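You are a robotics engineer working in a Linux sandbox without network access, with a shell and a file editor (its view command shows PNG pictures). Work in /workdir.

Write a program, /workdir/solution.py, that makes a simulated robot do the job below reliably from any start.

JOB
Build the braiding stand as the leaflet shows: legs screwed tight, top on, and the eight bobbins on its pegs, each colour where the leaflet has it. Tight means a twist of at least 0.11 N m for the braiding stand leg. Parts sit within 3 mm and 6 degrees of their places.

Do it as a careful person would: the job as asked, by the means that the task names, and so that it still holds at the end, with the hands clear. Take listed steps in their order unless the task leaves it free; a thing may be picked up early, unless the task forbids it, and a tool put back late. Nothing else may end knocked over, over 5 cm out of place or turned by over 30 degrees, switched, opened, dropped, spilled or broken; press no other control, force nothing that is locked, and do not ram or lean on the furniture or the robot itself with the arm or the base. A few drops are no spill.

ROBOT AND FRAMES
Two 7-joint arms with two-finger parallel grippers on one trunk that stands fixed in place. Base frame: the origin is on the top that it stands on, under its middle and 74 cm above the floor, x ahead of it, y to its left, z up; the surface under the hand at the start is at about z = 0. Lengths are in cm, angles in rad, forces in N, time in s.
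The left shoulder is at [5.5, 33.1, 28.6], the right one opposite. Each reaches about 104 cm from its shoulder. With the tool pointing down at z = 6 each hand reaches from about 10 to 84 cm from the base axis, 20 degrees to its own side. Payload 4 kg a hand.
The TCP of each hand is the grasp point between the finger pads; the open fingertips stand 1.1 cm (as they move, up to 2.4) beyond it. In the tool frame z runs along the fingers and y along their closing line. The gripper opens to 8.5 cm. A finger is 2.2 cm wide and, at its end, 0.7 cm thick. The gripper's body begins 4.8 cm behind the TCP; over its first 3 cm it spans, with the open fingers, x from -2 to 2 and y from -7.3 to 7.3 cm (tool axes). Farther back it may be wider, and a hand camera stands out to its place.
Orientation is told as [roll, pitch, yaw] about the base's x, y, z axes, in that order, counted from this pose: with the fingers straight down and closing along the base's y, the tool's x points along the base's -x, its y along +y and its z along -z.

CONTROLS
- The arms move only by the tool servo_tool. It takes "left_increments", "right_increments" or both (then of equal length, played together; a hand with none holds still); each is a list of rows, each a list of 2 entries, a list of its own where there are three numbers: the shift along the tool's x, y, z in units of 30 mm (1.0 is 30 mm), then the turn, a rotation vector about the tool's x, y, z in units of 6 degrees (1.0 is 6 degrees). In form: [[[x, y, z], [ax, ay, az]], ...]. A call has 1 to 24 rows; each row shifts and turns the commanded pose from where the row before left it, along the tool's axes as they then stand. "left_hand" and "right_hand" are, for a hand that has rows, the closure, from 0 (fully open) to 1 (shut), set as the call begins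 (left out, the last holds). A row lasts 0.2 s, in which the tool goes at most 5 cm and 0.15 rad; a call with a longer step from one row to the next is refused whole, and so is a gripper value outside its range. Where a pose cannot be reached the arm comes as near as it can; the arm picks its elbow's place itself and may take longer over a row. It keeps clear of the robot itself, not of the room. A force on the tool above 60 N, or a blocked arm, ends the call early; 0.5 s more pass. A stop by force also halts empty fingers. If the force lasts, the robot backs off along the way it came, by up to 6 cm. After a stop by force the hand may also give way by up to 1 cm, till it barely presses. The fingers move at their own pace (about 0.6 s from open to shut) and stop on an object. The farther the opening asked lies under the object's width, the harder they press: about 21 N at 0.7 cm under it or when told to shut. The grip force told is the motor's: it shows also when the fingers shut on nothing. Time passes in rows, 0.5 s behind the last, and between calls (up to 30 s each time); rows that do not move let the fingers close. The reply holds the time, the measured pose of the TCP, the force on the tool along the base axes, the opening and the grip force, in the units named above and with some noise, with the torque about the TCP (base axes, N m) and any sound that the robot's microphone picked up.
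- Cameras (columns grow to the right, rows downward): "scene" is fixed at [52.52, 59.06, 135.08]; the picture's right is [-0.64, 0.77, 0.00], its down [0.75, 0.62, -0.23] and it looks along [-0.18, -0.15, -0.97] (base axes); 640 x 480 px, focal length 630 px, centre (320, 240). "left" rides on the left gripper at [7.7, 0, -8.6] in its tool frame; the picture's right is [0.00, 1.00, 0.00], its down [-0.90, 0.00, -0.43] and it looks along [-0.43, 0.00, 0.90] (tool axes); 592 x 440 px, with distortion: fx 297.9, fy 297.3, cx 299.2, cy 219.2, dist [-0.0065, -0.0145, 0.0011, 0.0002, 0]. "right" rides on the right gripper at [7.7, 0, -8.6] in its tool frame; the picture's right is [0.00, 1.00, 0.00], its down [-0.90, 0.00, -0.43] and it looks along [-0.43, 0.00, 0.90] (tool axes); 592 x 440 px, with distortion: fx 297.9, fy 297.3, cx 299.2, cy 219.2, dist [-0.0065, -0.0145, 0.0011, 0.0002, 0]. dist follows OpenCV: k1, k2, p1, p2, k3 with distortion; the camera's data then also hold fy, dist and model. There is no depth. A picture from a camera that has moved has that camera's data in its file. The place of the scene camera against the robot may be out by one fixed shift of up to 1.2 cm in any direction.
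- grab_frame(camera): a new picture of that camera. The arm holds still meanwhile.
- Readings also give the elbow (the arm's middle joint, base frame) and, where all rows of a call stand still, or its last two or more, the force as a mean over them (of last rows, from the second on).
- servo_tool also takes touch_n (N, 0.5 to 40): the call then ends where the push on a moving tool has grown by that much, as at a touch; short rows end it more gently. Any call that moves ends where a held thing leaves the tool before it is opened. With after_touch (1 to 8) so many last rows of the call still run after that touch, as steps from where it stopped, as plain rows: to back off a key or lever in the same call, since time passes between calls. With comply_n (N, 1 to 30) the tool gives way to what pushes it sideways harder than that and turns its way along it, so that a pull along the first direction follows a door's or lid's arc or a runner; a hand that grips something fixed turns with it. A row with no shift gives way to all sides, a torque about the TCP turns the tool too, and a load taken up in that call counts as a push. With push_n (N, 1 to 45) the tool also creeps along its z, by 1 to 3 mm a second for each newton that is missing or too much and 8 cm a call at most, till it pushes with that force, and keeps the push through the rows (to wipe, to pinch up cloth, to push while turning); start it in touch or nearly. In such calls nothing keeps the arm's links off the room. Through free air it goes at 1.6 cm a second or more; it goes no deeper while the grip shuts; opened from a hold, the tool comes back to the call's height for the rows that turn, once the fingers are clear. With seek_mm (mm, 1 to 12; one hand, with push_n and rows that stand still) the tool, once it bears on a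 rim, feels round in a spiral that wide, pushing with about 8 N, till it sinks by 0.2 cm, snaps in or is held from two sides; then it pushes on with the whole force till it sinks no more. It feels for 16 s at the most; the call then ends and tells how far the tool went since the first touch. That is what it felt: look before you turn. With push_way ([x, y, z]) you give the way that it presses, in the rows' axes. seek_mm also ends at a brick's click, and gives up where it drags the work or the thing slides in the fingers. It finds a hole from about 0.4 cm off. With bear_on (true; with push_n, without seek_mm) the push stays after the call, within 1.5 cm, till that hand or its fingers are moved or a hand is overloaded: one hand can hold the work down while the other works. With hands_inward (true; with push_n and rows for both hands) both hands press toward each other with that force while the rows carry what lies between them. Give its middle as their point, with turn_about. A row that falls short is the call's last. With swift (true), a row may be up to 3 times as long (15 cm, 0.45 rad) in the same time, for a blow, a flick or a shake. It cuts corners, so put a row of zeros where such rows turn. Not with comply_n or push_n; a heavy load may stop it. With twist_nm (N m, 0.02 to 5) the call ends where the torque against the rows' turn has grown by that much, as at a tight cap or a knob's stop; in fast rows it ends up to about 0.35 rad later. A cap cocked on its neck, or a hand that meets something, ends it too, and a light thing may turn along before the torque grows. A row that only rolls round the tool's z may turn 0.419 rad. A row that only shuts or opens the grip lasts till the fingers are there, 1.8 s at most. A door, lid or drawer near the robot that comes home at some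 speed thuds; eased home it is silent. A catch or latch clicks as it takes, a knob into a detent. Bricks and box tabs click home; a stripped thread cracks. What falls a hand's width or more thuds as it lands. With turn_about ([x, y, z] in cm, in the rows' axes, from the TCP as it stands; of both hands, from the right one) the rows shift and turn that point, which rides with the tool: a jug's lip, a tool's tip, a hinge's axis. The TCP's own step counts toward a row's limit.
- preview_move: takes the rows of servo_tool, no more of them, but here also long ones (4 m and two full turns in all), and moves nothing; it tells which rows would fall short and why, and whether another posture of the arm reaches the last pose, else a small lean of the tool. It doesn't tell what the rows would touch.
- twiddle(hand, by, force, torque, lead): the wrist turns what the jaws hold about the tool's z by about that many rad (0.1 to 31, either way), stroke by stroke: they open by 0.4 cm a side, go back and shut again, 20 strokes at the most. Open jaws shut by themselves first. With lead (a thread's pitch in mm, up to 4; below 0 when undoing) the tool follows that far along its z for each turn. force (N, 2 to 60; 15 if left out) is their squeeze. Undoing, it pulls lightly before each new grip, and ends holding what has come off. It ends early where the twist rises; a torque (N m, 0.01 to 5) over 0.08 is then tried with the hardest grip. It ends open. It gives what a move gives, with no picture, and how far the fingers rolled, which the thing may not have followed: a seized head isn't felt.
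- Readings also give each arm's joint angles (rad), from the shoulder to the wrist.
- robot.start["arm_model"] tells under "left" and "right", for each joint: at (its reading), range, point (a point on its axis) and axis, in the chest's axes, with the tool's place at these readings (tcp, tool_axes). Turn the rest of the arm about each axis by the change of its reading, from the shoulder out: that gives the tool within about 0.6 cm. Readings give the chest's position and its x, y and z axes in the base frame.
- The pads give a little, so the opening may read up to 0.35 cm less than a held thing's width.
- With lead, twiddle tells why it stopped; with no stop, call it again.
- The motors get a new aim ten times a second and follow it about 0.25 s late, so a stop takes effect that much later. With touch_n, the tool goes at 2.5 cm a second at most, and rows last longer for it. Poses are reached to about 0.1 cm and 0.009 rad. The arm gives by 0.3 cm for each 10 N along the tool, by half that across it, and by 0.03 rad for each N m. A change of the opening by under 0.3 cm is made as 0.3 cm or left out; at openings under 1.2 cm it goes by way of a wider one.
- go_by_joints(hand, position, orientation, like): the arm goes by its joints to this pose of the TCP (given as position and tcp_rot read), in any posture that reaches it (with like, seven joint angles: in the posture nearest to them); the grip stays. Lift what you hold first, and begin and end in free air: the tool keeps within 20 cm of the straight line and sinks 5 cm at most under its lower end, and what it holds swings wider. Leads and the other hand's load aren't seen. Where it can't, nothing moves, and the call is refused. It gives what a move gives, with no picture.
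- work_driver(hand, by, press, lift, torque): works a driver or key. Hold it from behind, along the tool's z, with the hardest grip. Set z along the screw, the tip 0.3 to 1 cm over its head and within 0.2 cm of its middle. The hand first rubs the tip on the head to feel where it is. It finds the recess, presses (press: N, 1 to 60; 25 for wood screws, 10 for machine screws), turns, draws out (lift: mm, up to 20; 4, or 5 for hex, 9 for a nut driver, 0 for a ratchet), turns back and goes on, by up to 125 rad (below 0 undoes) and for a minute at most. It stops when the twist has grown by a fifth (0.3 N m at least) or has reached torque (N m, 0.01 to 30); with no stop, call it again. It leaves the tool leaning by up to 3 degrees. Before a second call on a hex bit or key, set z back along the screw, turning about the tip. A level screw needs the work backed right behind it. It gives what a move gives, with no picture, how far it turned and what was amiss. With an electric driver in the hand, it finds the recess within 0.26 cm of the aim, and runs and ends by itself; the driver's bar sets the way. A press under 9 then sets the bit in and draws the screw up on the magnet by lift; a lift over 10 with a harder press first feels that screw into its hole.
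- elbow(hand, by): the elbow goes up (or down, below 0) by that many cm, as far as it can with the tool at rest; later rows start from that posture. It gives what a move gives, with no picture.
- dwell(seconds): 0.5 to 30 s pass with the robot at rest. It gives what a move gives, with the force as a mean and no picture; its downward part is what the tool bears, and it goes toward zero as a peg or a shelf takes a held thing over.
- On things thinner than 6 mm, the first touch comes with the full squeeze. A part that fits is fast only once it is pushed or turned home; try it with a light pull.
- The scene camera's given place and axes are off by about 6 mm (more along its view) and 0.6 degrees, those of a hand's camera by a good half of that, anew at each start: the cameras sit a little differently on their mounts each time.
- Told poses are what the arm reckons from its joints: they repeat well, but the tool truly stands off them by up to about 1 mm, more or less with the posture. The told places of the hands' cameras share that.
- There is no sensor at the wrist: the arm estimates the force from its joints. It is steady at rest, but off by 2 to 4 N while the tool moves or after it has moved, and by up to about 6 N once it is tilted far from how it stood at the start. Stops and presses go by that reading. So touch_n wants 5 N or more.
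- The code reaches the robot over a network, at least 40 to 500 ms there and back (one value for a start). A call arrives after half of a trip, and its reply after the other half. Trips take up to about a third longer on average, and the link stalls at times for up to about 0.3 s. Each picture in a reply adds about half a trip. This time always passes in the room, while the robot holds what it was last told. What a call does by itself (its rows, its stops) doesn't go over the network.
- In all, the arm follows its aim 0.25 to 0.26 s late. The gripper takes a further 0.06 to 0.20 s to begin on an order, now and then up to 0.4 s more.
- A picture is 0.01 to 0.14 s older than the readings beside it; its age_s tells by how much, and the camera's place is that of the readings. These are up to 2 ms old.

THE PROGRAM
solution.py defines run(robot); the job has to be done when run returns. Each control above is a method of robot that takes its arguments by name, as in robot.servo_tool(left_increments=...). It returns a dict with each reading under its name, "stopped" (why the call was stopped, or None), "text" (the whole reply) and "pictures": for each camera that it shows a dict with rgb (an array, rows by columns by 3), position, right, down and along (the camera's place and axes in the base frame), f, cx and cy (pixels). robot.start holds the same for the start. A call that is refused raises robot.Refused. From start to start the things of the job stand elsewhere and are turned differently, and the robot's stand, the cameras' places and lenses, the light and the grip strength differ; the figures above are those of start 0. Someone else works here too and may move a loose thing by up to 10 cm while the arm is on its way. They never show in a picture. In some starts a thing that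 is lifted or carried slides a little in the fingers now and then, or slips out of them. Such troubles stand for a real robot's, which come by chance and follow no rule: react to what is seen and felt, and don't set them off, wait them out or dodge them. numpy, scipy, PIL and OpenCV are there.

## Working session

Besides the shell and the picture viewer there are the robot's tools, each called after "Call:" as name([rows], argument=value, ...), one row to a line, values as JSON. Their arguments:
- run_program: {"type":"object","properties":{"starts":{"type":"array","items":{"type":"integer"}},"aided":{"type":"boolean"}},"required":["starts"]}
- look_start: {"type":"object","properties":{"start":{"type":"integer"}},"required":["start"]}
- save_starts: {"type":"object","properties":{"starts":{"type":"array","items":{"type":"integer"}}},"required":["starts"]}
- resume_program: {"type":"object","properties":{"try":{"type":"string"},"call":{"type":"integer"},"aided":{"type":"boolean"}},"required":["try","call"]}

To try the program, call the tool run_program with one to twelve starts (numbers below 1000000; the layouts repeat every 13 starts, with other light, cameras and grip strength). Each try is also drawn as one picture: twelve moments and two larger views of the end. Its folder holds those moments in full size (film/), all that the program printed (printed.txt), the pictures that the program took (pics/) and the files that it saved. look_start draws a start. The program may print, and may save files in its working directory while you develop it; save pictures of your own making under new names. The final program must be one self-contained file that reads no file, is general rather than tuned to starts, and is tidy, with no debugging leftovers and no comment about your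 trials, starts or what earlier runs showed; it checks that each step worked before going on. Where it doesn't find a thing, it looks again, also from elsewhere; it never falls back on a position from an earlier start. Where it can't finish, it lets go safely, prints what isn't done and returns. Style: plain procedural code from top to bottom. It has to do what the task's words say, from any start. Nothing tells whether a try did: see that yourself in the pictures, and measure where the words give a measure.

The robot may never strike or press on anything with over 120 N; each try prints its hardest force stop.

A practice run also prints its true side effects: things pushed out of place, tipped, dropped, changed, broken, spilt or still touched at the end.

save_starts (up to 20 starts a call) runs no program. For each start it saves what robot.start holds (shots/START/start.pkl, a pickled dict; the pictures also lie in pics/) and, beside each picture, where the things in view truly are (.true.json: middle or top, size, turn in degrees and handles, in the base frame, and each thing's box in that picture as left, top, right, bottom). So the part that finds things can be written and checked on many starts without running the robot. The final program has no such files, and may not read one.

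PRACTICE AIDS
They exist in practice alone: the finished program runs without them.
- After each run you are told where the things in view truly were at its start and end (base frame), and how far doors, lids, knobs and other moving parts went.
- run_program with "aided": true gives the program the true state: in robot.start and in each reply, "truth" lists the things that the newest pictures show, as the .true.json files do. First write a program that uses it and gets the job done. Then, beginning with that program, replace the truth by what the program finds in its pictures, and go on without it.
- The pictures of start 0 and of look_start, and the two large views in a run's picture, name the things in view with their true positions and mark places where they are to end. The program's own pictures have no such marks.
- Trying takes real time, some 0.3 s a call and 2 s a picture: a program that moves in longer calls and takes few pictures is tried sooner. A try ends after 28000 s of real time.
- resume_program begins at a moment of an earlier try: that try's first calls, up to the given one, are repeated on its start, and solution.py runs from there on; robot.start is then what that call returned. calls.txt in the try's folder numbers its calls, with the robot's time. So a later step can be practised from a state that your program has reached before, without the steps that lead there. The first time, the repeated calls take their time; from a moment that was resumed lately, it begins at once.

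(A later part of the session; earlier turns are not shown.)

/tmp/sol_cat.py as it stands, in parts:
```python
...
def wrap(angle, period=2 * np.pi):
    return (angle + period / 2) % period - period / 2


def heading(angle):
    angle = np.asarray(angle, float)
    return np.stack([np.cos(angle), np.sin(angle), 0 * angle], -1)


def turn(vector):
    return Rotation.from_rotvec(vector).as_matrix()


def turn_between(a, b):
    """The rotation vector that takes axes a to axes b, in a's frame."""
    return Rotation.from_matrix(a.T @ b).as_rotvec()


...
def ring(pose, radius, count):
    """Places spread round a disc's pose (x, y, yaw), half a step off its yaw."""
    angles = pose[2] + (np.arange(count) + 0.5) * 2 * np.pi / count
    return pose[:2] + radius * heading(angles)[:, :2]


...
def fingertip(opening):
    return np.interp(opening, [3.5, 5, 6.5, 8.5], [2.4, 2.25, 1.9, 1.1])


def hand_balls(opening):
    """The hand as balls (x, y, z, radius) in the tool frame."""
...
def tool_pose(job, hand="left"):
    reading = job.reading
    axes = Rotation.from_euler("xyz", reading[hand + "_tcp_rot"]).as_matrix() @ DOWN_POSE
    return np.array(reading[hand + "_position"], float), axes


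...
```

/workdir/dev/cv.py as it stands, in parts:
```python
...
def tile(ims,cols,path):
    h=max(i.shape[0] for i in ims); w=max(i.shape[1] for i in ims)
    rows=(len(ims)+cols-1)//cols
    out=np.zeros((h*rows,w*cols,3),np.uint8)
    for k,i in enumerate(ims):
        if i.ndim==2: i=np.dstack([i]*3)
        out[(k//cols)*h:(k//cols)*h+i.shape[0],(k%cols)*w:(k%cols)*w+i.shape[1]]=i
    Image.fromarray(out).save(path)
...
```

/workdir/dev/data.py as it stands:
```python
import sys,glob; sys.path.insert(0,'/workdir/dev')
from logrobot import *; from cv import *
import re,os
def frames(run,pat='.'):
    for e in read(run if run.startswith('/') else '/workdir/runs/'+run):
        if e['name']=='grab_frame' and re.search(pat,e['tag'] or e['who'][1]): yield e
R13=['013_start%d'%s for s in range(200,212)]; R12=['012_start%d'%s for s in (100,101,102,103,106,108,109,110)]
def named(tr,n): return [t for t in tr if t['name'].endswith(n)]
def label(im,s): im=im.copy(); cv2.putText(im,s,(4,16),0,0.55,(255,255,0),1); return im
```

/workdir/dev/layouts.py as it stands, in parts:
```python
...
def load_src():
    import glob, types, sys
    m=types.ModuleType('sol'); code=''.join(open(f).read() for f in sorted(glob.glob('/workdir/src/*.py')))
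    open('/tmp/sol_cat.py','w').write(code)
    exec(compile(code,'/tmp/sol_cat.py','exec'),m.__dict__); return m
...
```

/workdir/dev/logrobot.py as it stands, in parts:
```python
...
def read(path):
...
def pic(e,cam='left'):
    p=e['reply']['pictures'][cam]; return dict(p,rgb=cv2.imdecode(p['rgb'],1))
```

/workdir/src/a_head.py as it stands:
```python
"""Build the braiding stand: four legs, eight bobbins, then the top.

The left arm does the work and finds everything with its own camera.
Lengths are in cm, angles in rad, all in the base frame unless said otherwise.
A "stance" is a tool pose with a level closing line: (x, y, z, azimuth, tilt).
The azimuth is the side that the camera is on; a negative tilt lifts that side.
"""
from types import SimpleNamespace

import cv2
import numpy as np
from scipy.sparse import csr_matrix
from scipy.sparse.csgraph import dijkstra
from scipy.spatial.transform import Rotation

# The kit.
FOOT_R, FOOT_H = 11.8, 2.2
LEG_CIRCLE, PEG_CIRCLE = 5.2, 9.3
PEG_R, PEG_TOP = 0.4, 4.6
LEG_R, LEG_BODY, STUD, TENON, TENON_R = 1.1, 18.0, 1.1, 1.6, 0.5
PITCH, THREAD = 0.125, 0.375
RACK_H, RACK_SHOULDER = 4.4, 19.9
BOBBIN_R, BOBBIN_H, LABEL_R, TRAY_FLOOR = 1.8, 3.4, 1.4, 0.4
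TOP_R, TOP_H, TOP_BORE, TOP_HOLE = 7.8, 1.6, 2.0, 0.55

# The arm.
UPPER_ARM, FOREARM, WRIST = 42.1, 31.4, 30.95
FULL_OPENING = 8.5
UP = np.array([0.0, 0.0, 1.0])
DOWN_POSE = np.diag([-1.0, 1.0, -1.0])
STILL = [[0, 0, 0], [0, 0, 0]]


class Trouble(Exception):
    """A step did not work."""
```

View /workdir/v/a.png

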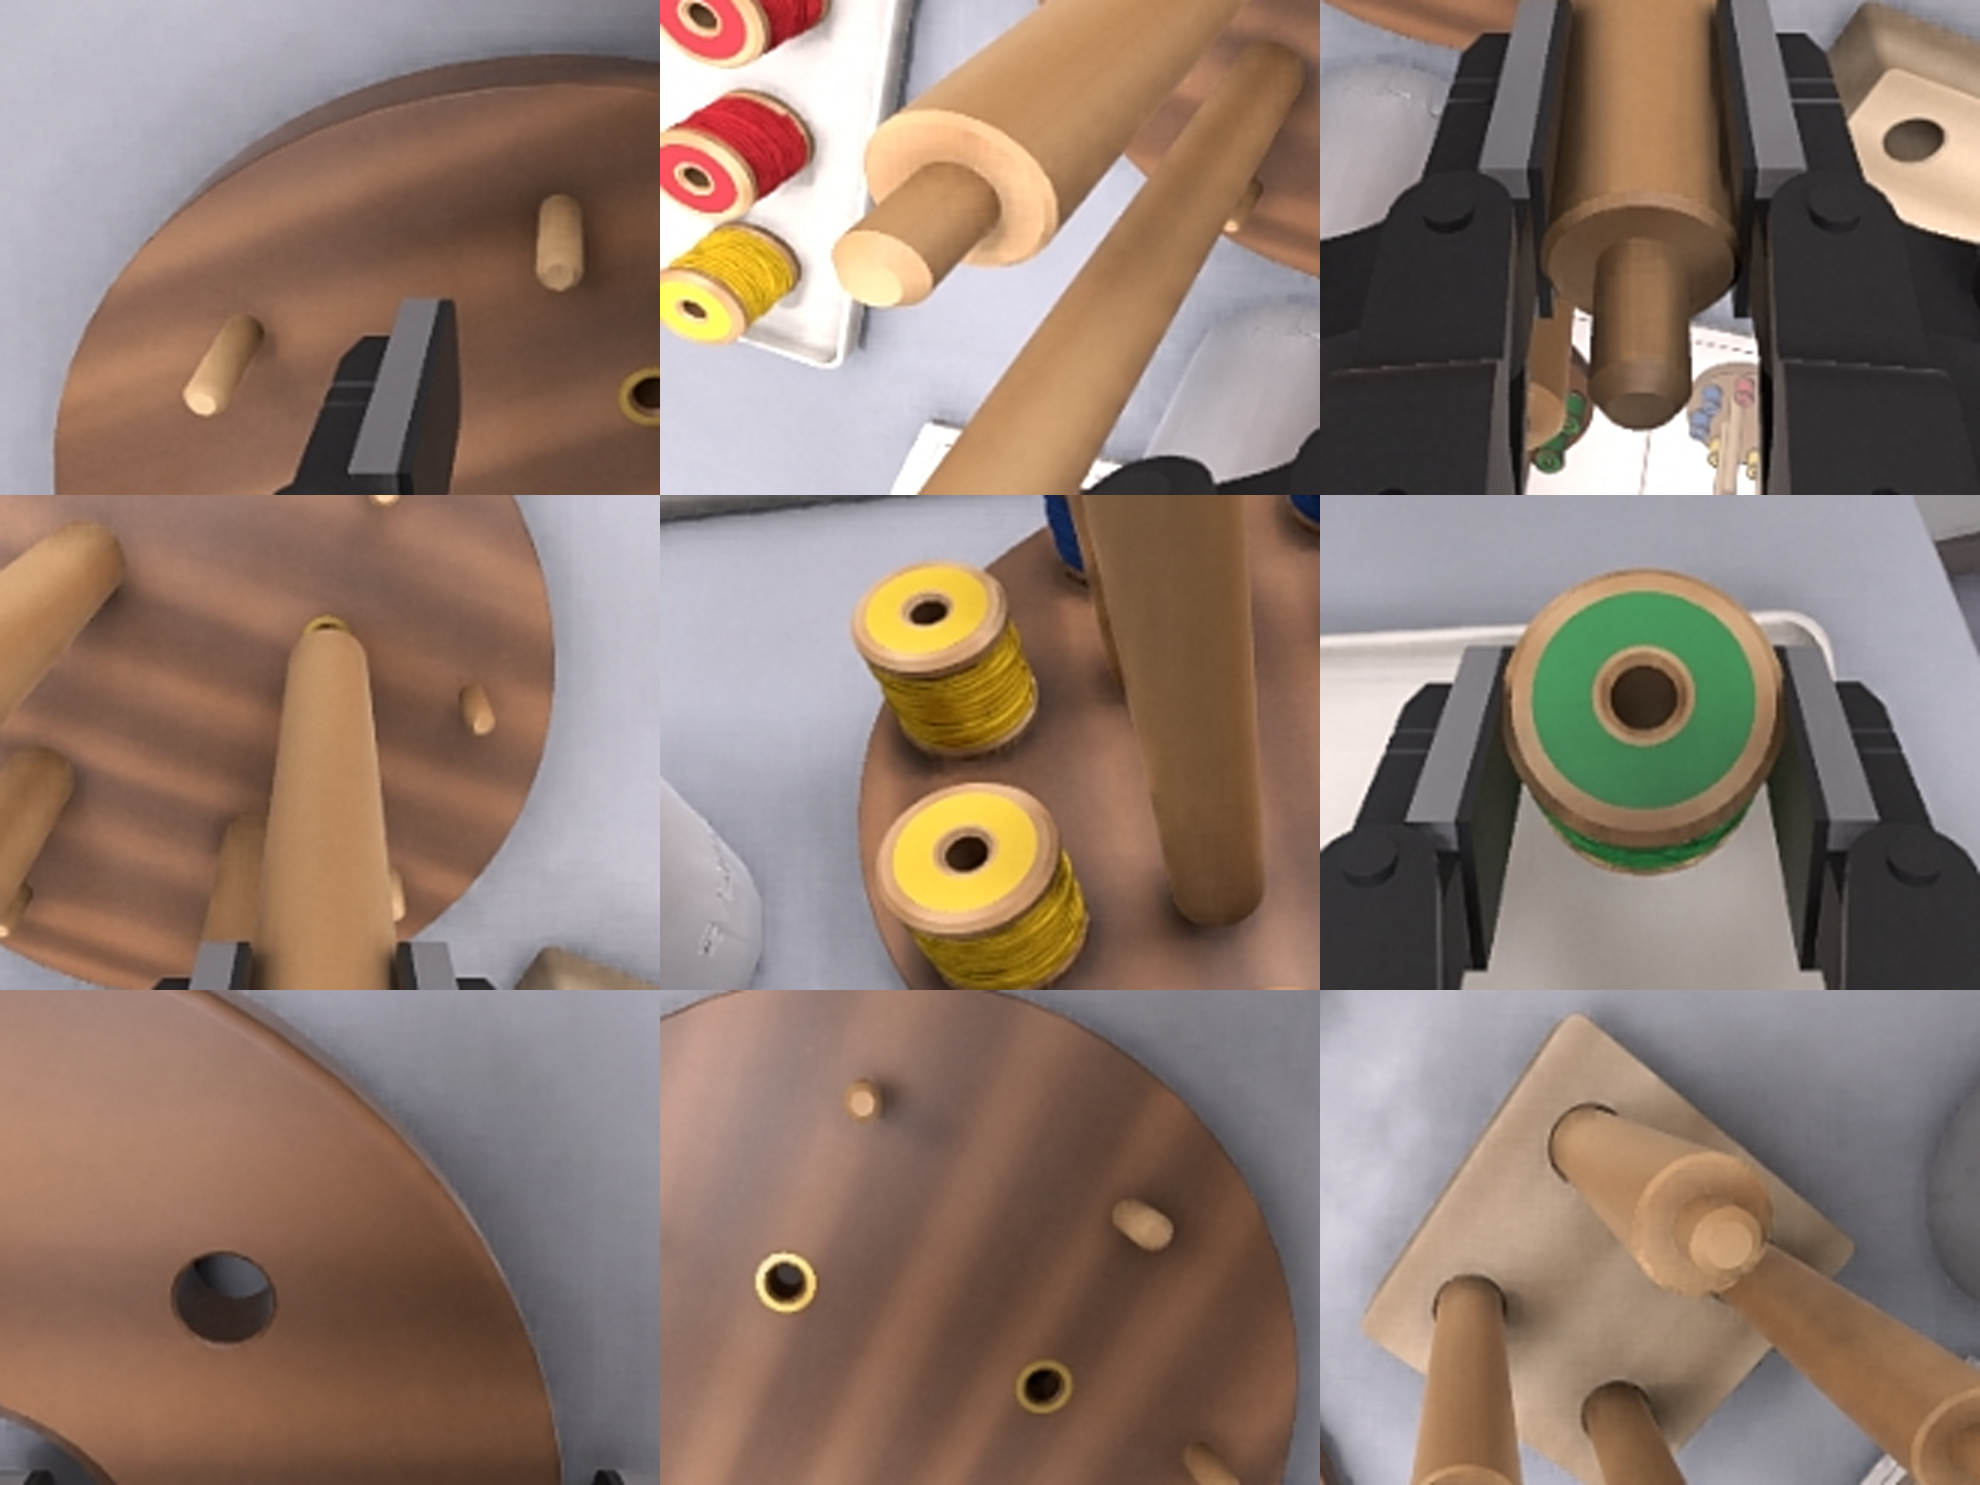

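```bash
cd /workdir; cat > src/d_see.py <<'E'
# ---------------------------------------------------------------- seeing

def look(job):
    """Take a picture with the left hand's camera and prepare its colours and edges."""
    picture = job.robot.grab_frame(camera="left")["pictures"]["left"]
    rgb = cv2.GaussianBlur(picture["rgb"].astype(np.float32), (0, 0), 0.7) + 1
    if job.grey is None:
        job.grey = np.median((rgb / rgb.mean(2, keepdims=True))[:260].reshape(-1, 3), axis=0)
    rgb /= job.grey * np.percentile(rgb[:260], 70)
    hue, saturation, value = cv2.split(cv2.cvtColor(rgb, cv2.COLOR_RGB2HSV))
    colours = {name: (((hue - low) % 360 < high - low) & (saturation > least) & (value > 0.16)).astype(np.float32)
               for name, (low, high, least) in HUES.items()}
    tone = np.log(rgb + 0.15)
    tone = 2 * tone - 1.3 * tone.mean(2, keepdims=True)
    across, down = cv2.Sobel(tone, -1, 1, 0) / 4, cv2.Sobel(tone, -1, 0, 1) / 4
    edges = np.dstack([(across ** 2 - down ** 2).sum(2), 2 * (across * down).sum(2)])
    edges /= (across ** 2 + down ** 2).sum(2, keepdims=True) + FAINT ** 2
    view = SimpleNamespace(picture=picture, colours=colours, value=value, tone=tone, edges=edges)
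    aim(view, job.mount)
    view.open = np.ones(value.shape, np.float32)
    place, axes = tool_pose(job)
    balls = hand_balls(job.reading["left_opening"])
    for side in (-1, 1):
        finger = balls[(balls[:, 2] > -8) & (side * balls[:, 1] > 0)]
        corners = finger[:, None, :3] + 1.1 * finger[:, None, 3:] * np.vstack([np.eye(3), -np.eye(3)])
        cv2.fillConvexPoly(view.open, cv2.convexHull(project(view, place + corners.reshape(-1, 3) @ axes.T).astype(np.int32)), 0)
    view.open[:2] = view.open[-25:] = view.open[:, :2] = view.open[:, -2:] = 0
    return view


def aim(view, mount):
    """Set the view's place and axes: as told, put right by the error of the camera's mount."""
    told = np.array([view.picture[name] for name in ("right", "down", "along")]).T
    view.place, view.axes = view.picture["position"] + told @ mount[:3], told @ turn(mount[3:])


def project(view, points):
    lens, seen = view.picture, (points - view.place) @ view.axes
    x, y = (seen[..., k] / seen[..., 2].clip(0.5) for k in (0, 1))
    k1, k2, p1, p2, k3 = lens["dist"]
    r2 = (x * x + y * y).clip(0, 2)
    gain = 1 + r2 * (k1 + r2 * (k2 + r2 * k3))
    pixels = np.stack([lens["f"] * (x * gain + 2 * p1 * x * y + p2 * (r2 + 2 * x * x)) + lens["cx"],
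                       lens["fy"] * (y * gain + 2 * p2 * x * y + p1 * (r2 + 2 * y * y)) + lens["cy"]], -1)
    return np.where(seen[..., 2:] > 0.5, pixels, -999)


def sample(image, pixels):
    flat = np.resize(pixels.astype(np.float32), (pixels.size // 2000 + 1, 1000, 2))
    values = cv2.remap(image, flat, None, cv2.INTER_LINEAR).reshape(-1, *image.shape[2:])
    return values[:pixels.size // 2].reshape(*pixels.shape[:-1], *image.shape[2:])


def hidden(points, eye, posts):
    """Which points lie behind a post, as seen from the eye."""
    way, behind = eye - points, np.zeros(points.shape[:-1], bool)
    rise = np.where(abs(way[..., 2]) < 1e-6, 1e-6, way[..., 2])
    for x, y, radius, bottom, top in posts:
        if top - bottom > 0.1:
            off = points[..., :2] - [x, y]
            ends = (bottom + 0.03 - points[..., 2]) / rise, (top - 0.03 - points[..., 2]) / rise
            first, last = np.minimum(*ends).clip(0, 1), np.maximum(*ends).clip(0, 1)
            nearest = (-(off * way[..., :2]).sum(-1) / ((way[..., :2] ** 2).sum(-1) + 1e-9)).clip(first, last)
            behind |= (last > first) & (np.linalg.norm(off + nearest[..., None] * way[..., :2], axis=-1) < radius - 0.02)
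    return behind


def outline(view, shape, places, axes, posts):
    """Points on the edges of a shape at each of its poses, their pixels, their normals and how much each counts."""
    eye = ((view.place - places)[:, None] @ axes)
    points, steps = [], []
    for x, y, radius, bottom, top in shape:
        round_about = heading(np.linspace(0, 2 * np.pi, int(14 + 9 * radius), endpoint=False))
        for z in {bottom, top}:
            points.append(0 * eye + [x, y, z] + radius * round_about)
            steps.append(0 * eye + np.cross(UP, round_about) * 2 * np.pi * radius / len(round_about))
        if top - bottom > 1:
            heights, step = np.linspace(bottom + 0.2, top - 0.2, int(4 + 1.5 * (top - bottom)), retstep=True)
            toward = np.arctan2(eye[..., 1] - y, eye[..., 0] - x)
            aside = np.arccos(radius / np.hypot(eye[..., 0] - x, eye[..., 1] - y).clip(radius))
            for side in (-1, 1):
                points.append([x, y, 0] + radius * heading(toward + side * aside) + heights[:, None] * UP)
                steps.append(0 * points[-1] + step * UP * (aside[..., None] > 0))
    points, steps = np.concatenate(points, 1), np.concatenate(steps, 1)
    counts = ~hidden(points, eye, shape)
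    points, steps = places[:, None] + points @ axes.transpose(0, 2, 1), steps @ axes.transpose(0, 2, 1)
    pixels = project(view, points)
    along = (project(view, points + 0.01 * steps) - pixels) * 100
    length = np.linalg.norm(along, axis=-1) + 1e-9
    counts = counts * ~hidden(points, view.place, posts) * (sample(view.open, pixels) > 0.99) * (length / 3).clip(0, 1)
    return points, pixels, along[..., ::-1] * [1, -1] / length[..., None], counts


def match(views, shape, places, axes, posts, blur):
    """How well the edges in the views bear out each pose, from about 0 to 1."""
    axes = np.broadcast_to(axes, (len(places), 3, 3))
    score, total = 0, 8
    for view in views:
        _, pixels, normals, counts = outline(view, shape, places, axes, posts)
        edges = sample(cv2.GaussianBlur(view.edges, (0, 0), blur), pixels)
        x, y = normals[..., 0], normals[..., 1]
        score, total = score + (counts * (edges[..., 0] * (x * x - y * y) + edges[..., 1] * 2 * x * y)).sum(1), total + counts.sum(1)
    return score / total


def fit(job, views, shape, place, axes, spread, posts, reaches=(6, 3, 2), calibrate=False):
    """Draw a shape onto the edges in the views; `spread` tells how far it may shift and turn.

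    Gives the pose, the share of its edges that were found, and how many edge points were in sight."""
    scale = np.array([*spread, *calibrate * np.array([0.4, 0.4, 0.4, 0.008, 0.008, 0.008])])
    gone = np.zeros(12)
    for reach in reaches:
        offsets, parts = np.arange(-reach - 1.5, reach + 1.6, 0.5), []
        for view in views:
            points, pixels, normals, counts = (a[0] for a in outline(view, shape, place[None], axes[None], posts))
            points, pixels, normals, counts = (a[counts > 0] for a in (points, pixels, normals, counts))
            tones = sample(view.tone, pixels[:, None] + offsets[:, None] * normals[:, None])
            seen = (points - view.place) @ view.axes
            slope = np.column_stack([normals, -(normals * seen[:, :2]).sum(1) / seen[:, 2]]) * view.picture["f"] / seen[:, 2:]
            turned = slope @ view.axes.T
            parts.append((np.linalg.norm(tones[:, 4:] - tones[:, :-4], axis=2), counts,
                          np.hstack([turned, np.cross(points - place, turned), -slope, -np.cross(seen, slope)]) * scale))
        steps, counts, slopes = (np.concatenate(a) for a in zip(*parts))
        before, peak, after = steps[:, :-2], steps[:, 1:-1], steps[:, 2:]
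        strength = (peak > before) * (peak >= after) * peak ** 2 / (peak ** 2 + FAINT ** 2)
        at = offsets[3:-3] + 0.25 * ((after - before) / (2 * peak - before - after).clip(1e-6)).clip(-1, 1)
        change = np.zeros(12)
        for width in np.geomspace(reach / 2, max(reach / 6, 0.6), 7):
            pull = strength * np.exp(-0.5 * ((at - (slopes @ change)[:, None]) / width) ** 2)
            weight = counts / (pull.sum(1) + 0.3)
            change = np.linalg.solve((slopes.T * weight * pull.sum(1)) @ slopes + 2 * np.eye(12),
                                     slopes.T @ (weight * (pull * at).sum(1)) - 2 * gone)
        gone += change
        place, axes = place + (change * scale)[:3], turn((change * scale)[3:6]) @ axes
        if calibrate:
            job.mount = job.mount + (change * scale)[6:]
            for view in views:
                aim(view, job.mount)
    found = (strength * (abs(at - (slopes @ change)[:, None]) < 1)).max(1)
    return SimpleNamespace(place=place, axes=axes, found=counts @ found / (counts.sum() + 1), sight=counts.sum())

E
python - <<'E'
s=open('/workdir/src/a_head.py').read()
s=s.replace('''class Trouble''','''# The pictures: each colour's range of hue and its least saturation, and the contrast of a faint edge.
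HUES = {"wood": (11, 40, 0.16), "yellow": (41, 68, 0.3), "green": (90, 160, 0.22), "blue": (205, 250, 0.3), "red": (-22, 10, 0.3)}
FAINT = 0.12


class Trouble''').replace("STILL = [[0, 0, 0], [0, 0, 0]]\n\n\n","STILL = [[0, 0, 0], [0, 0, 0]]\n\n")
open('/workdir/src/a_head.py','w').write(s)
E
cat >> dev/data.py <<'E'
from layouts import load_src
from types import SimpleNamespace as NS
class Fake:
    def __init__(s): s.e=None
    def grab_frame(s,camera): return {'pictures':{camera:pic(s.e,camera)}}
def newjob():
    return NS(robot=Fake(),reading=None,shoulder=np.array([6,33,28.6]),flipped=False,load=[],foot=None,top=None,legs=[],rack=[],bobbins=[],pegged=set(),screwed=set(),topped=False,grey=None,mount=np.zeros(6))
def view_of(m,job,e):
    job.robot.e=e; job.reading=e['reading']; v=m.look(job); v.truth=e['reply'].get('truth'); v.tag=e['tag']; v.n=e['n']; v.reading=e['reading']; return v
def overlay(m,v,shape,place,axes,posts=(),s=1,im=None,col=(0,255,255)):
    if im is None: im=cv2.resize(v.picture['rgb'],None,fx=s,fy=s,interpolation=cv2.INTER_CUBIC)
    _,px,_,c=m.outline(v,shape,place[None],axes[None],posts)
    for p in px[0][c[0]>0]: cv2.circle(im,tuple(int(x) for x in np.round(((p+0.5)*s-0.5)*8)),6,col,-1,cv2.LINE_AA,3)
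    return im
def yawed(m,a): return m.turn([0,0,a])
E
python - <<'E'
import sys; sys.path.insert(0,'/workdir/dev')
from data import *
m=load_src(); ims=[]
for r,t in [('012_start102','survey1'),('012_start109','survey0'),('013_start204','survey3'),('013_start206','survey2'),('013_start200','leg_hover'),('013_start207','bob_pre')]:
    job=newjob(); view_of(m,job,next(frames(r,'survey1'))); v=view_of(m,job,next(frames(r,t)))
    c=np.zeros((440,592,3),np.uint8)
    for n,col in dict(wood=(160,100,40),yellow=(255,255,0),green=(0,255,0),blue=(0,0,255),red=(255,0,0)).items(): c[v.colours[n]>0]=col
    c[v.open==0]+=50
    ims+=[v.picture['rgb'],c,(np.linalg.norm(v.edges,axis=2)*255).astype(np.uint8)]
tile([cv2.resize(i,None,fx=.55,fy=.55,interpolation=cv2.INTER_AREA) for i in ims],6,'/workdir/v/a.png')
E
```

```text
(no output)
```

View /workdir/v/a.png

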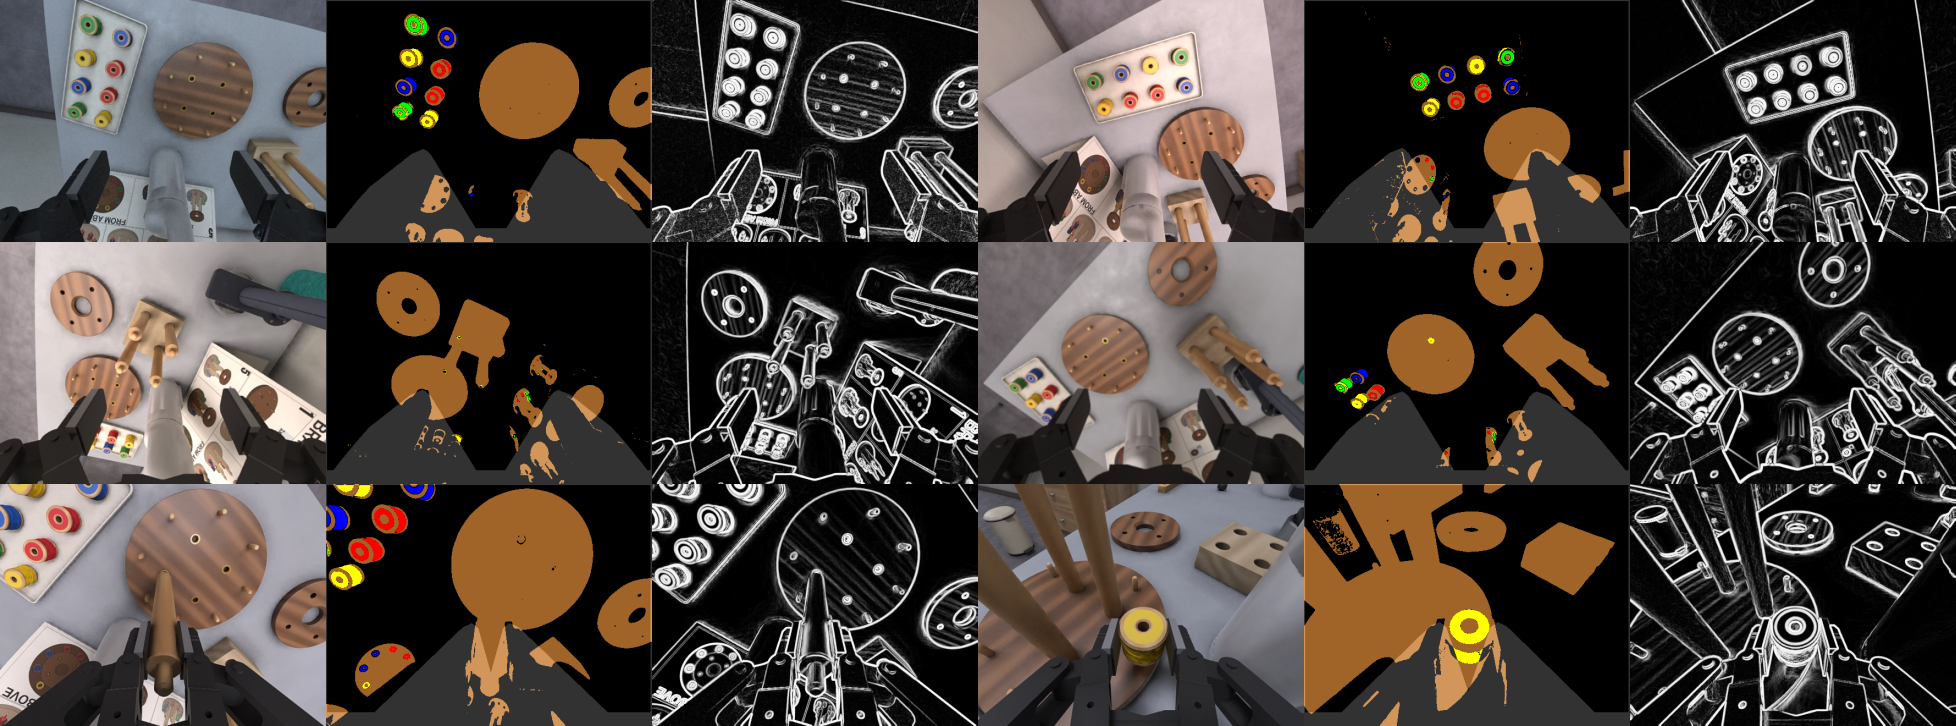

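```bash
cd /workdir; python - <<'E'
s=open('src/d_see.py').read()
a=s.index("    view.open = np.ones"); b=s.index("    return view\n")
s=s[:a]+'''    place, axes = tool_pose(job)
    half, tip = job.reading["left_opening"] / 2, fingertip(job.reading["left_opening"])
    hand = ((value < 0.5) & (saturation < 0.3)).astype(np.uint8)
    hand[:int(project(view, place + 2.6 * axes[:, 2] + 1.1 * axes[:, 0])[1])] = 0
    for side in (-1, 1):
        pad = [(x, side * (half + y), tip - z) for x in (-1.1, 1.1) for y in (0.1, 0.8) for z in (0, 3.8)]
        cv2.fillConvexPoly(hand, cv2.convexHull(project(view, place + pad @ axes.T).astype(np.int32)), 1)
    hand[[0, -1]] = hand[:, [0, -1]] = 1
    view.open = 1 - cv2.dilate(cv2.morphologyEx(hand, cv2.MORPH_CLOSE, np.ones((7, 7))), np.ones((5, 5))).astype(np.float32)
'''+s[b:]
open('src/d_see.py','w').write(s)
E
cat > dev/t_cal.py <<'E'
import sys; sys.path.insert(0,'/workdir/dev')
from data import *
m=load_src(); Z=np.zeros(3)
def foot_shape(R=11.8,H=2.2,ri=0.48,ro=0.75,pc=9.3,pr=0.4,pt=4.45,lc=5.2,HT=2.2):
    s=[(0,0,R,0,HT)]
    for p in m.ring(Z,lc,4): s+=[(*p,ri,H,H),(*p,ro,H,H)]
    s+=[(*p,pr,H,pt) for p in m.ring(Z,pc,8)]
    return s
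BASE=[(6,33,5,0,75)]
def truth_pose(v,n):
    t=named(v.truth,n)[0]; return np.array([*t['centre'][:2],0]),m.wrap(np.radians(t['yaw']),np.pi/2)
def calibrated(r,tags='calib|survey1',**kw):
    job=newjob(); view_of(m,job,next(frames(r,'survey1'))); V=[view_of(m,job,e) for e in frames(r,tags)]
    p,a=truth_pose(V[0],'foot'); f=m.fit(job,V,foot_shape(**kw),p,yawed(m,a),(1,1,0,0,0,.1),BASE,reaches=(12,8,5,3,2,2),calibrate=True)
    return job,V,f,p,a
if __name__=='__main__':
  for r in R12+R13:
    t0=time.time(); job,V,f,p,a=calibrated(r)
    each=[m.fit(job,[v],foot_shape(),f.place,f.axes,(1,1,0,0,0,.1),BASE,reaches=(3,2)) for v in V]
    print(r,'err',(f.place-p)[:2].round(2),'%.1f'%np.degrees(m.turn_between(yawed(m,a),f.axes)[2]),'q %.2f %d'%(f.found,f.sight),'mount',job.mount[:3].round(2),np.degrees(job.mount[3:]).round(2),[tuple((e.place-f.place)[:2].round(2).tolist()) for e in each],'%.1fs'%(time.time()-t0))
  tile([overlay(m,v,foot_shape(),f.place,f.axes,BASE,2)[:640,250:950] for v in V]+[cv2.resize(V[0].open*255,(700,520)).astype(np.uint8)],3,'/workdir/v/a.png')
E
python dev/t_cal.py
```

```text
012_start100 err [ 0.03 -0.02] -0.0 q 0.66 1667 mount [-0.08 -0.27  0.05] [-0.24 -0.22  0.12] [(-0.01, -0.0), (-0.0, 0.01), (0.01, -0.0), (-0.0, -0.0)] 0.7s
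012_start101 err [-0.06  0.06] -0.3 q 0.70 1630 mount [-0.13  0.13 -0.39] [-0.17  0.21  0.01] [(-0.0, -0.0), (-0.0, 0.01), (0.02, -0.01), (-0.01, -0.0)] 0.7s
012_start102 err [0.01 0.04] -0.2 q 0.68 1700 mount [-0.36 -0.03  0.52] [-0.04 -0.02  0.06] [(0.01, 0.01), (0.0, 0.01), (0.0, -0.01), (-0.01, 0.0)] 0.6s
012_start103 err [0.02 0.02] 0.1 q 0.67 1643 mount [-0.05 -0.24 -0.08] [0.03 0.08 0.05] [(-0.01, 0.0), (0.0, -0.0), (-0.01, 0.0), (0.01, -0.0)] 0.6s
012_start106 err [-0.02 -0.  ] -0.2 q 0.69 1655 mount [0.47 0.24 0.38] [-0.25  0.09  0.08] [(0.0, -0.0), (-0.0, 0.0), (0.0, 0.0), (-0.0, -0.0)] 0.6s
012_start108 err [0.03 0.09] -0.2 q 0.69 1613 mount [-0.09 -0.09 -1.26] [-0.02 -0.17 -0.27] [(0.0, 0.01), (0.0, -0.0), (-0.02, -0.01), (0.0, 0.0)] 0.6s
012_start109 err [-0.11 -0.  ] 0.0 q 0.69 1670 mount [ 0.17 -0.1   0.49] [-0.11 -0.09  0.04] [(0.01, 0.0), (0.0, 0.0), (-0.01, -0.01), (-0.0, 0.01)] 0.6s
012_start110 err [-0.07 -0.07] -0.1 q 0.67 1625 mount [ 0.3  -0.28 -0.63] [-0.26 -0.08 -0.37] [(0.01, 0.0), (0.0, -0.01), (-0.02, 0.0), (0.01, -0.0)] 0.6s
013_start200 err [0.1  0.06] 0.1 q 0.70 1660 mount [0.05 0.11 0.09] [-0.31  0.05  0.02] [(-0.0, -0.0), (-0.0, 0.0), (0.0, 0.0), (-0.0, -0.0)] 0.7s
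013_start201 err [ 0. -0.] -0.1 q 0.67 1642 mount [-0.04 -0.27 -0.04] [-0.04  0.17 -0.09] [(0.01, 0.01), (0.01, -0.02), (-0.03, 0.01), (0.01, -0.0)] 0.4s
013_start202 err [-0.15 -0.03] -0.0 q 0.65 1651 mount [-0.06  0.3  -0.18] [ 0.02 -0.09  0.41] [(-0.01, -0.01), (-0.01, 0.0), (0.02, 0.01), (-0.01, -0.01)] 0.7s
013_start203 err [0.03 0.1 ] 0.1 q 0.66 1663 mount [-0.3   0.32  0.07] [-0.03  0.45  0.06] [(-0.01, 0.02), (-0.01, 0.01), (0.03, -0.0), (-0.01, -0.01)] 0.8s
013_start204 err [-0.05  0.03] -0.1 q 0.67 1660 mount [ 0.05  0.13 -0.16] [-0.25  0.31  0.05] [(-0.0, 0.0), (0.0, 0.0), (-0.01, -0.01), (-0.0, 0.01)] 0.6s
013_start205 err [-0.02  0.01] -0.3 q 0.68 1651 mount [-0.09  0.34 -0.05] [-0.22 -0.15 -0.32] [(-0.02, -0.0), (-0.0, -0.01), (0.0, 0.01), (0.01, -0.0)] 0.7s
013_start206 err [0.02 0.  ] -0.0 q 0.59 1632 mount [-0.12  0.01 -0.97] [ 0.08  0.22 -0.26] [(-0.0, -0.0), (0.01, -0.01), (-0.02, 0.01), (0.01, 0.0)] 0.6s
013_start207 err [-0.04 -0.01] 0.3 q 0.71 1639 mount [-0.06  0.33 -0.21] [-0.24 -0.   -0.11] [(-0.0, 0.0), (-0.01, -0.0), (0.01, 0.01), (-0.0, -0.01)] 0.6s
013_start208 err [-0.05 -0.02] 0.0 q 0.67 1616 mount [-0.23  0.04 -0.91] [0.07 0.53 0.22] [(-0.01, 0.01), (-0.01, 0.01), (0.03, 0.0), (-0.0, -0.01)] 0.7s
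013_start209 err [-0.01 -0.  ] 0.3 q 0.60 1651 mount [-0.01  0.21 -0.29] [-0.    0.   -0.28] [(-0.02, 0.01), (0.01, 0.01), (0.0, -0.02), (-0.01, 0.02)] 0.6s
013_start210 err [-0.04 -0.  ] -0.1 q 0.68 1656 mount [-0.2   0.2   0.33] [-0.22  0.11 -0.24] [(0.0, 0.01), (0.0, 0.01), (0.01, -0.01), (-0.01, 0.0)] 0.7s
013_start211 err [-0.06 -0.09] -0.1 q 0.70 1643 mount [-0.12 -0.13 -0.28] [ 0.22 -0.16  0.04] [(-0.0, 0.0), (-0.0, 0.0), (0.01, 0.0), (-0.0, -0.0)] 0.5s
```

View /workdir/v/a.png

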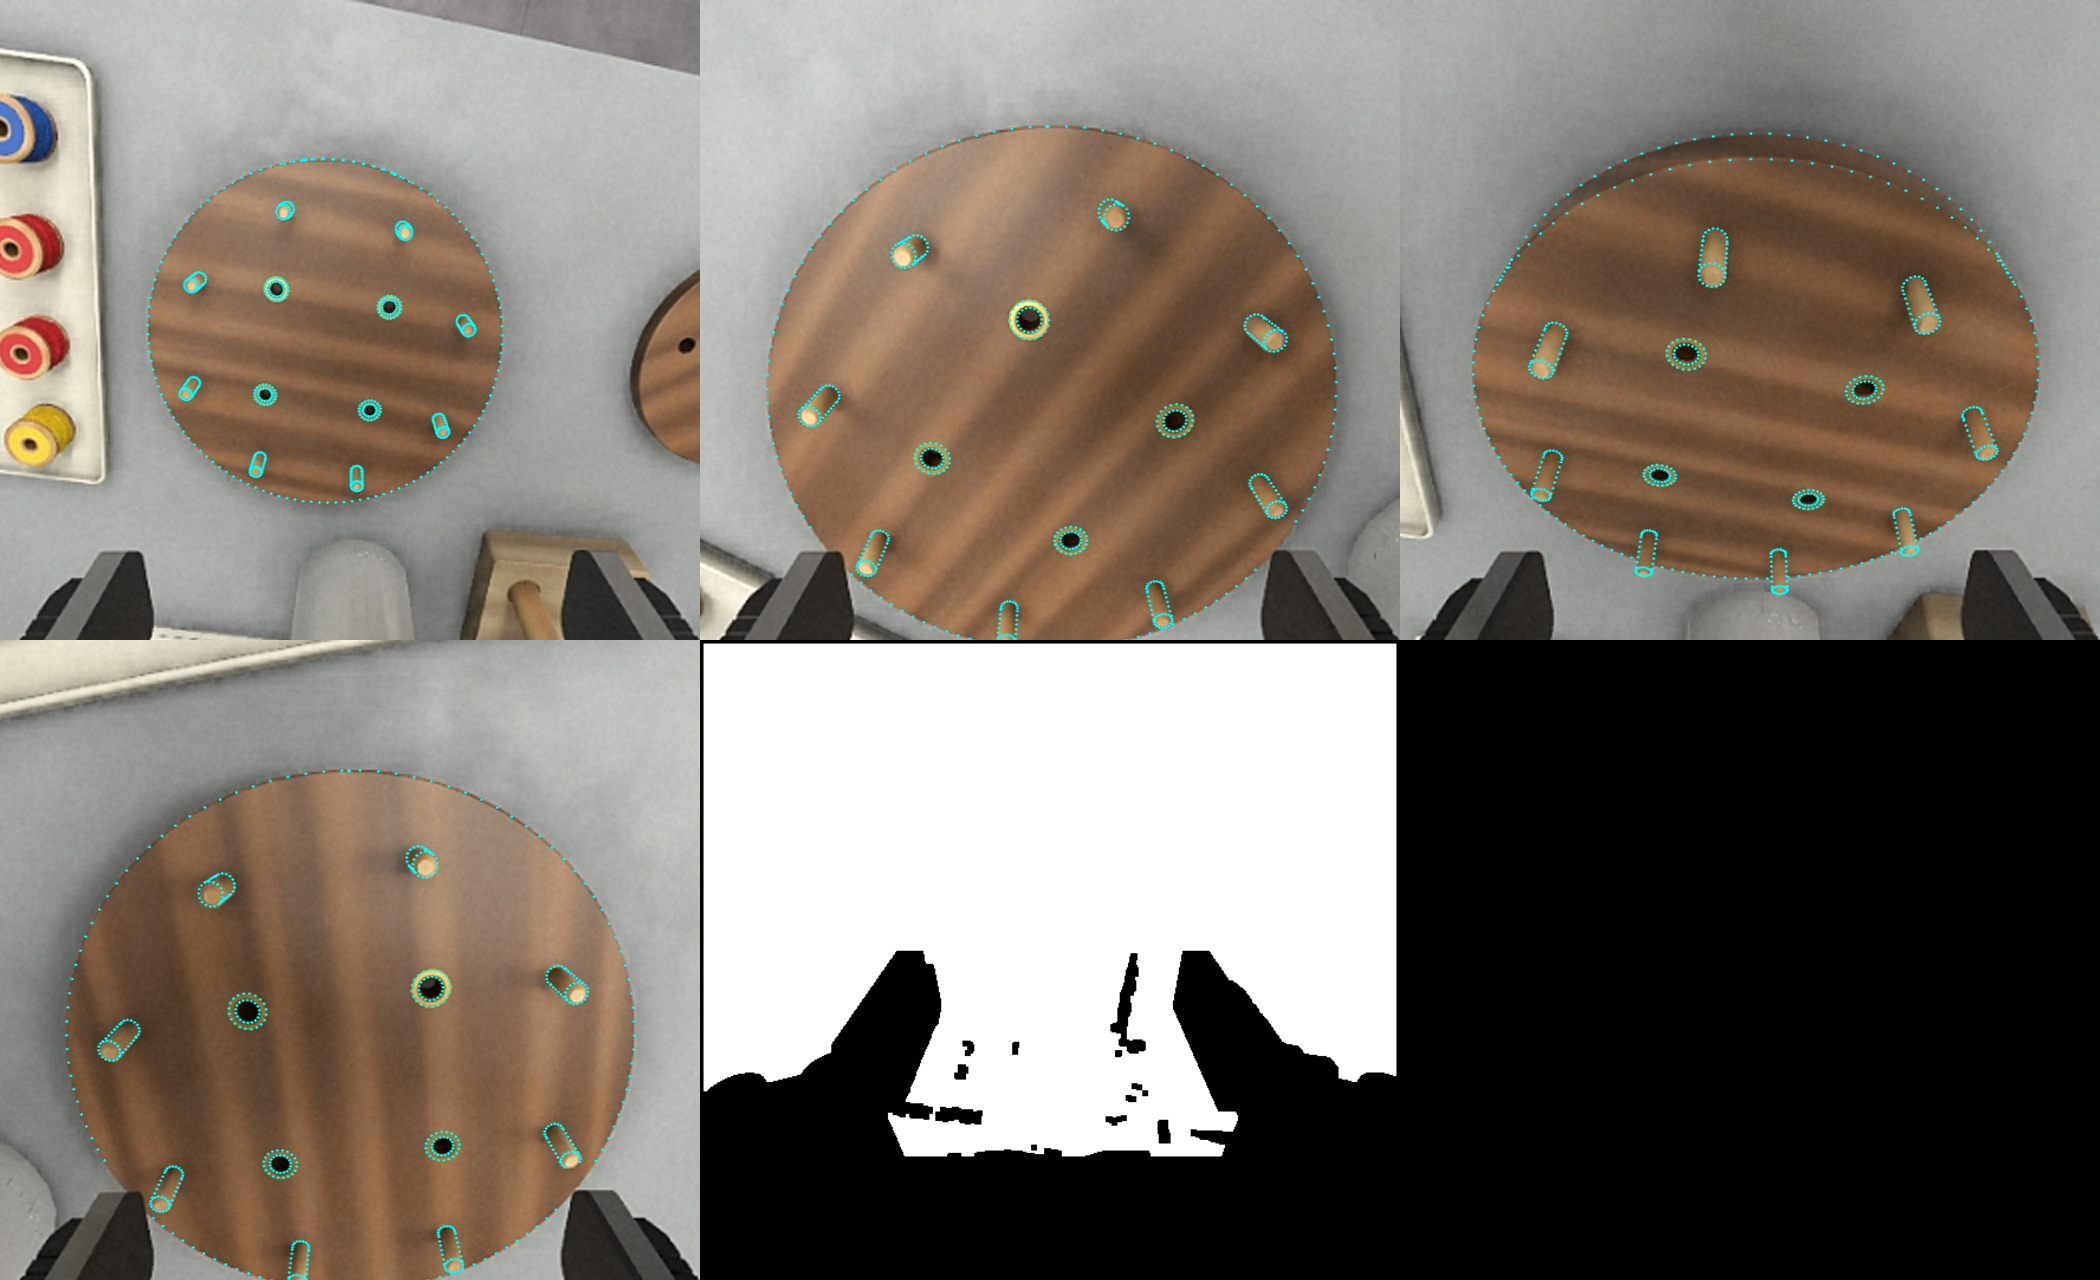

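```bash
cd /workdir; cat > dev/t_dim.py <<'E'
from t_cal import *
def sharp(V,shape,f,posts):
    # precise edge agreement
    tot=0;n=0
    for v in V:
        P,px,nn,c=(a[0] for a in m.outline(v,shape,f.place[None],f.axes[None],posts)); k=c>0
        off=np.arange(-3,3.1,.25); t=m.sample(v.tone,px[k][:,None]+off[:,None]*nn[k][:,None]); s=np.linalg.norm(t[:,6:]-t[:,:-6],axis=2)
        b,p,a=s[:,:-2],s[:,1:-1],s[:,2:]; st=(p>b)*(p>=a)*p**2/(p**2+.12**2); at=off[4:-4]+.125*((a-b)/(2*p-a-b).clip(1e-6)).clip(-1,1)
        tot+=c[k]@(st*np.exp(-.5*(at/.6)**2)).max(1); n+=c[k].sum()
    return tot/n
def tune(cases,mk,kw,steps,spread,rounds=2,calibrate=False):
    def val(kw):
        o=[]
        for job,V,f,posts in cases:
            g=m.fit(job,V,mk(**kw),f.place,f.axes,spread,posts,reaches=(3,2),calibrate=calibrate); o.append(sharp(V,mk(**kw),g,posts))
        return np.mean(o)
    best=val(kw); print('start',round(best,4))
    for r in range(rounds):
        for k,st in steps.items():
            for sg in(1,-1):
                moved=False
                for _ in range(8):
                    t=dict(kw); t[k]=round(t[k]+sg*st,3); v=val(t)
                    if v>best: best,kw,moved=v,t,True
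                    else: break
                if moved: break
        print(round(best,4),kw,flush=True)
    return kw
if __name__=='__main__':
    cases=[]
    for r in ['013_start200','013_start207','013_start211','012_start101']:
        job,V,f,p,a=calibrated(r); cases.append((job,V,f,BASE))
    tune(cases,foot_shape,dict(R=11.8,ri=0.48,ro=0.75,pc=9.3,pr=0.4,pt=4.45,lc=5.2,HT=2.2),dict(R=.03,ri=.02,ro=.02,pc=.025,pr=.02,pt=.05,lc=.02,HT=.05),(1,1,0,0,0,.1),calibrate=True)
E
time python dev/t_dim.py
```

```text
start 0.5475
0.6142 {'R': 11.86, 'ri': 0.44, 'ro': 0.79, 'pc': 9.275, 'pr': 0.38, 'pt': 4.5, 'lc': 5.24, 'HT': 2.15}
0.6165 {'R': 11.86, 'ri': 0.46, 'ro': 0.79, 'pc': 9.275, 'pr': 0.38, 'pt': 4.45, 'lc': 5.24, 'HT': 2.15}
real	0m15.720s
user	0m15.600s
sys	0m0.320s
```

```bash
cd /workdir; cat > /tmp/a.py <<'E'
import sys; sys.path.insert(0,'/workdir/dev')
from data import *
L=[];B=[];A=[]
for r in R13:
    for e in frames(r,'legs_view|leg_after|bob_after'):
        tr=e['reply']['truth']; f=named(tr,'foot')
        if not f: continue
        c=np.array(f[0]['centre'][:2])
        for t in named(tr,'leg'):
            d=t['centre'][:2]-c
            if np.hypot(*d)<6: L.append((r,tuple(t['centre']),np.hypot(*d),t['foot_top_z'][1]))
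        for t in named(tr,'bobbin'):
            d=t['centre'][:2]-c
            if np.hypot(*d)<10.5: B.append((r,tuple(t['centre']),np.hypot(*d),t['foot_top_z'][1]))
for X in(L,B):
    X=np.array([x[2:] for x in set(X)]); print(len(X),X.mean(0),X.std(0))
E
python /tmp/a.py; tail -n 8 runs/013_start201/out.txt | cut -c1-330; echo; tail -n 8 runs/013_start204/out.txt | cut -c1-330;  echo; tail -n 6 runs/013_start209/out.txt | cut -c1-330
```

```text
95 [ 5.20374895 21.8       ] [4.52711706e-02 2.84217094e-14]
72 [9.2206907 5.6      ] [4.21872457e-02 6.21724894e-15]
leg [ 8.2 13.6] [ 8.2  13.6  18.5   4.89  0.09] 1.0606503438265589
[80 t283 w515] above [5.51, 39.01, 70.2] [8.18, 13.56, 26.0] o 4.35 F [1.2, 0.7, 0.9] Tz 0.11 
[86 t289 w529] gripped [8.17, 13.54, 18.56] o 2.19 F [0.1, 0.9, 3.8] Tz -0.03 
    {'name': 'braiding stand leg', 'centre': [8.2, 13.7, 18.1], 'size': [2.2, 2.2, 20.7], 'yaw': 74.0, 'tilt': 0, 'foot_top_z': [7.7, 28.4]}
[91 t297 w550] hover [25.2, 35.4, 13.2] 1 [2.9, 23.6] [25.25 35.5 ] [25.26, 35.49, 21.12] o 2.16 F [0.6, 0.0, 1.3] Tz 0.11 
[92 t298 w553] touch [25.19, 35.43, 20.42] o 2.16 F [1.5, 0.4, 1.9] Tz 0.0 ["stopped in row 4 (left hand): the force on the tool changed by as much as was asked; the commanded pose now lies on the row's line, as far along as the tool got"]
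[93 t298 w554] TROUBLE missed [25.19, 35.43, 20.42] o 2.16 F [1.5, 0.4, 1.9] Tz 0.0 ["stopped in row 4 (left hand): the force on the tool changed by as much as was asked; the commanded pose now lies on the row's line, as far along as the tool got"]
[]

leg [18.7 17.4] [18.7  17.4  18.5   5.38  0.09] 1.13063041919059
[52 t162 w274] above [2.5, 37.5, 70.33] [18.65, 17.48, 26.06] o 4.44 F [-0.8, -1.0, 1.0] Tz 0.1 
[55 t165 w283] gripped [18.74, 17.36, 18.5] o 2.21 F [-1.9, -1.0, 0.5] Tz 0.06 
    {'name': 'braiding stand leg', 'centre': [18.6, 17.4, 17.4], 'size': [2.2, 2.2, 20.7], 'yaw': 82.0, 'tilt': 0, 'foot_top_z': [7.0, 27.7]}
[60 t172 w300] hover [30.9, 42.8, 13.0] 0 [2.6, 23.3] [31.01 42.94] [30.93, 42.87, 21.08] o 2.21 F [-2.8, -1.5, -1.1] Tz -0.02 
[64 t177 w310] touch [31.1, 42.97, 19.93] o 2.21 F [-2.9, -2.9, 0.8] Tz 0.01 ["stopped in row 5 (left hand): the force on the tool changed by as much as was asked; the commanded pose now lies on the row's line, as far along as the tool got"]
[65 t177 w312] TROUBLE missed [31.1, 42.97, 19.93] o 2.21 F [-2.9, -2.9, 0.8] Tz 0.01 ["stopped in row 5 (left hand): the force on the tool changed by as much as was asked; the commanded pose now lies on the row's line, as far along as the tool got"]
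[]

[126 t544 w930] above [32.96, 65.34, 8.35] o 4.84 F [0.6, 2.5, 1.1] Tz 0.21 
[129 t548 w938] gripped [32.87, 65.3, 3.39] o 3.6 F [-0.3, 2.5, 2.0] Tz 0.14 
    [32.7, 64.0, 2.1] 0 [0.4, 3.8] [32.9 64.   3.8]
[135 t557 w956] hover [18.9, 59.0, 2.1] 0 [18.85 35.99] [18.19, 37.17, 9.16] o 0.0 F [-0.1, 2.7, 0.5] Tz -0.1 
[135 t557 w956] TROUBLE bobbin lost [18.19, 37.17, 9.16] o 0.0 F [-0.1, 2.7, 0.5] Tz -0.1 
[]
```

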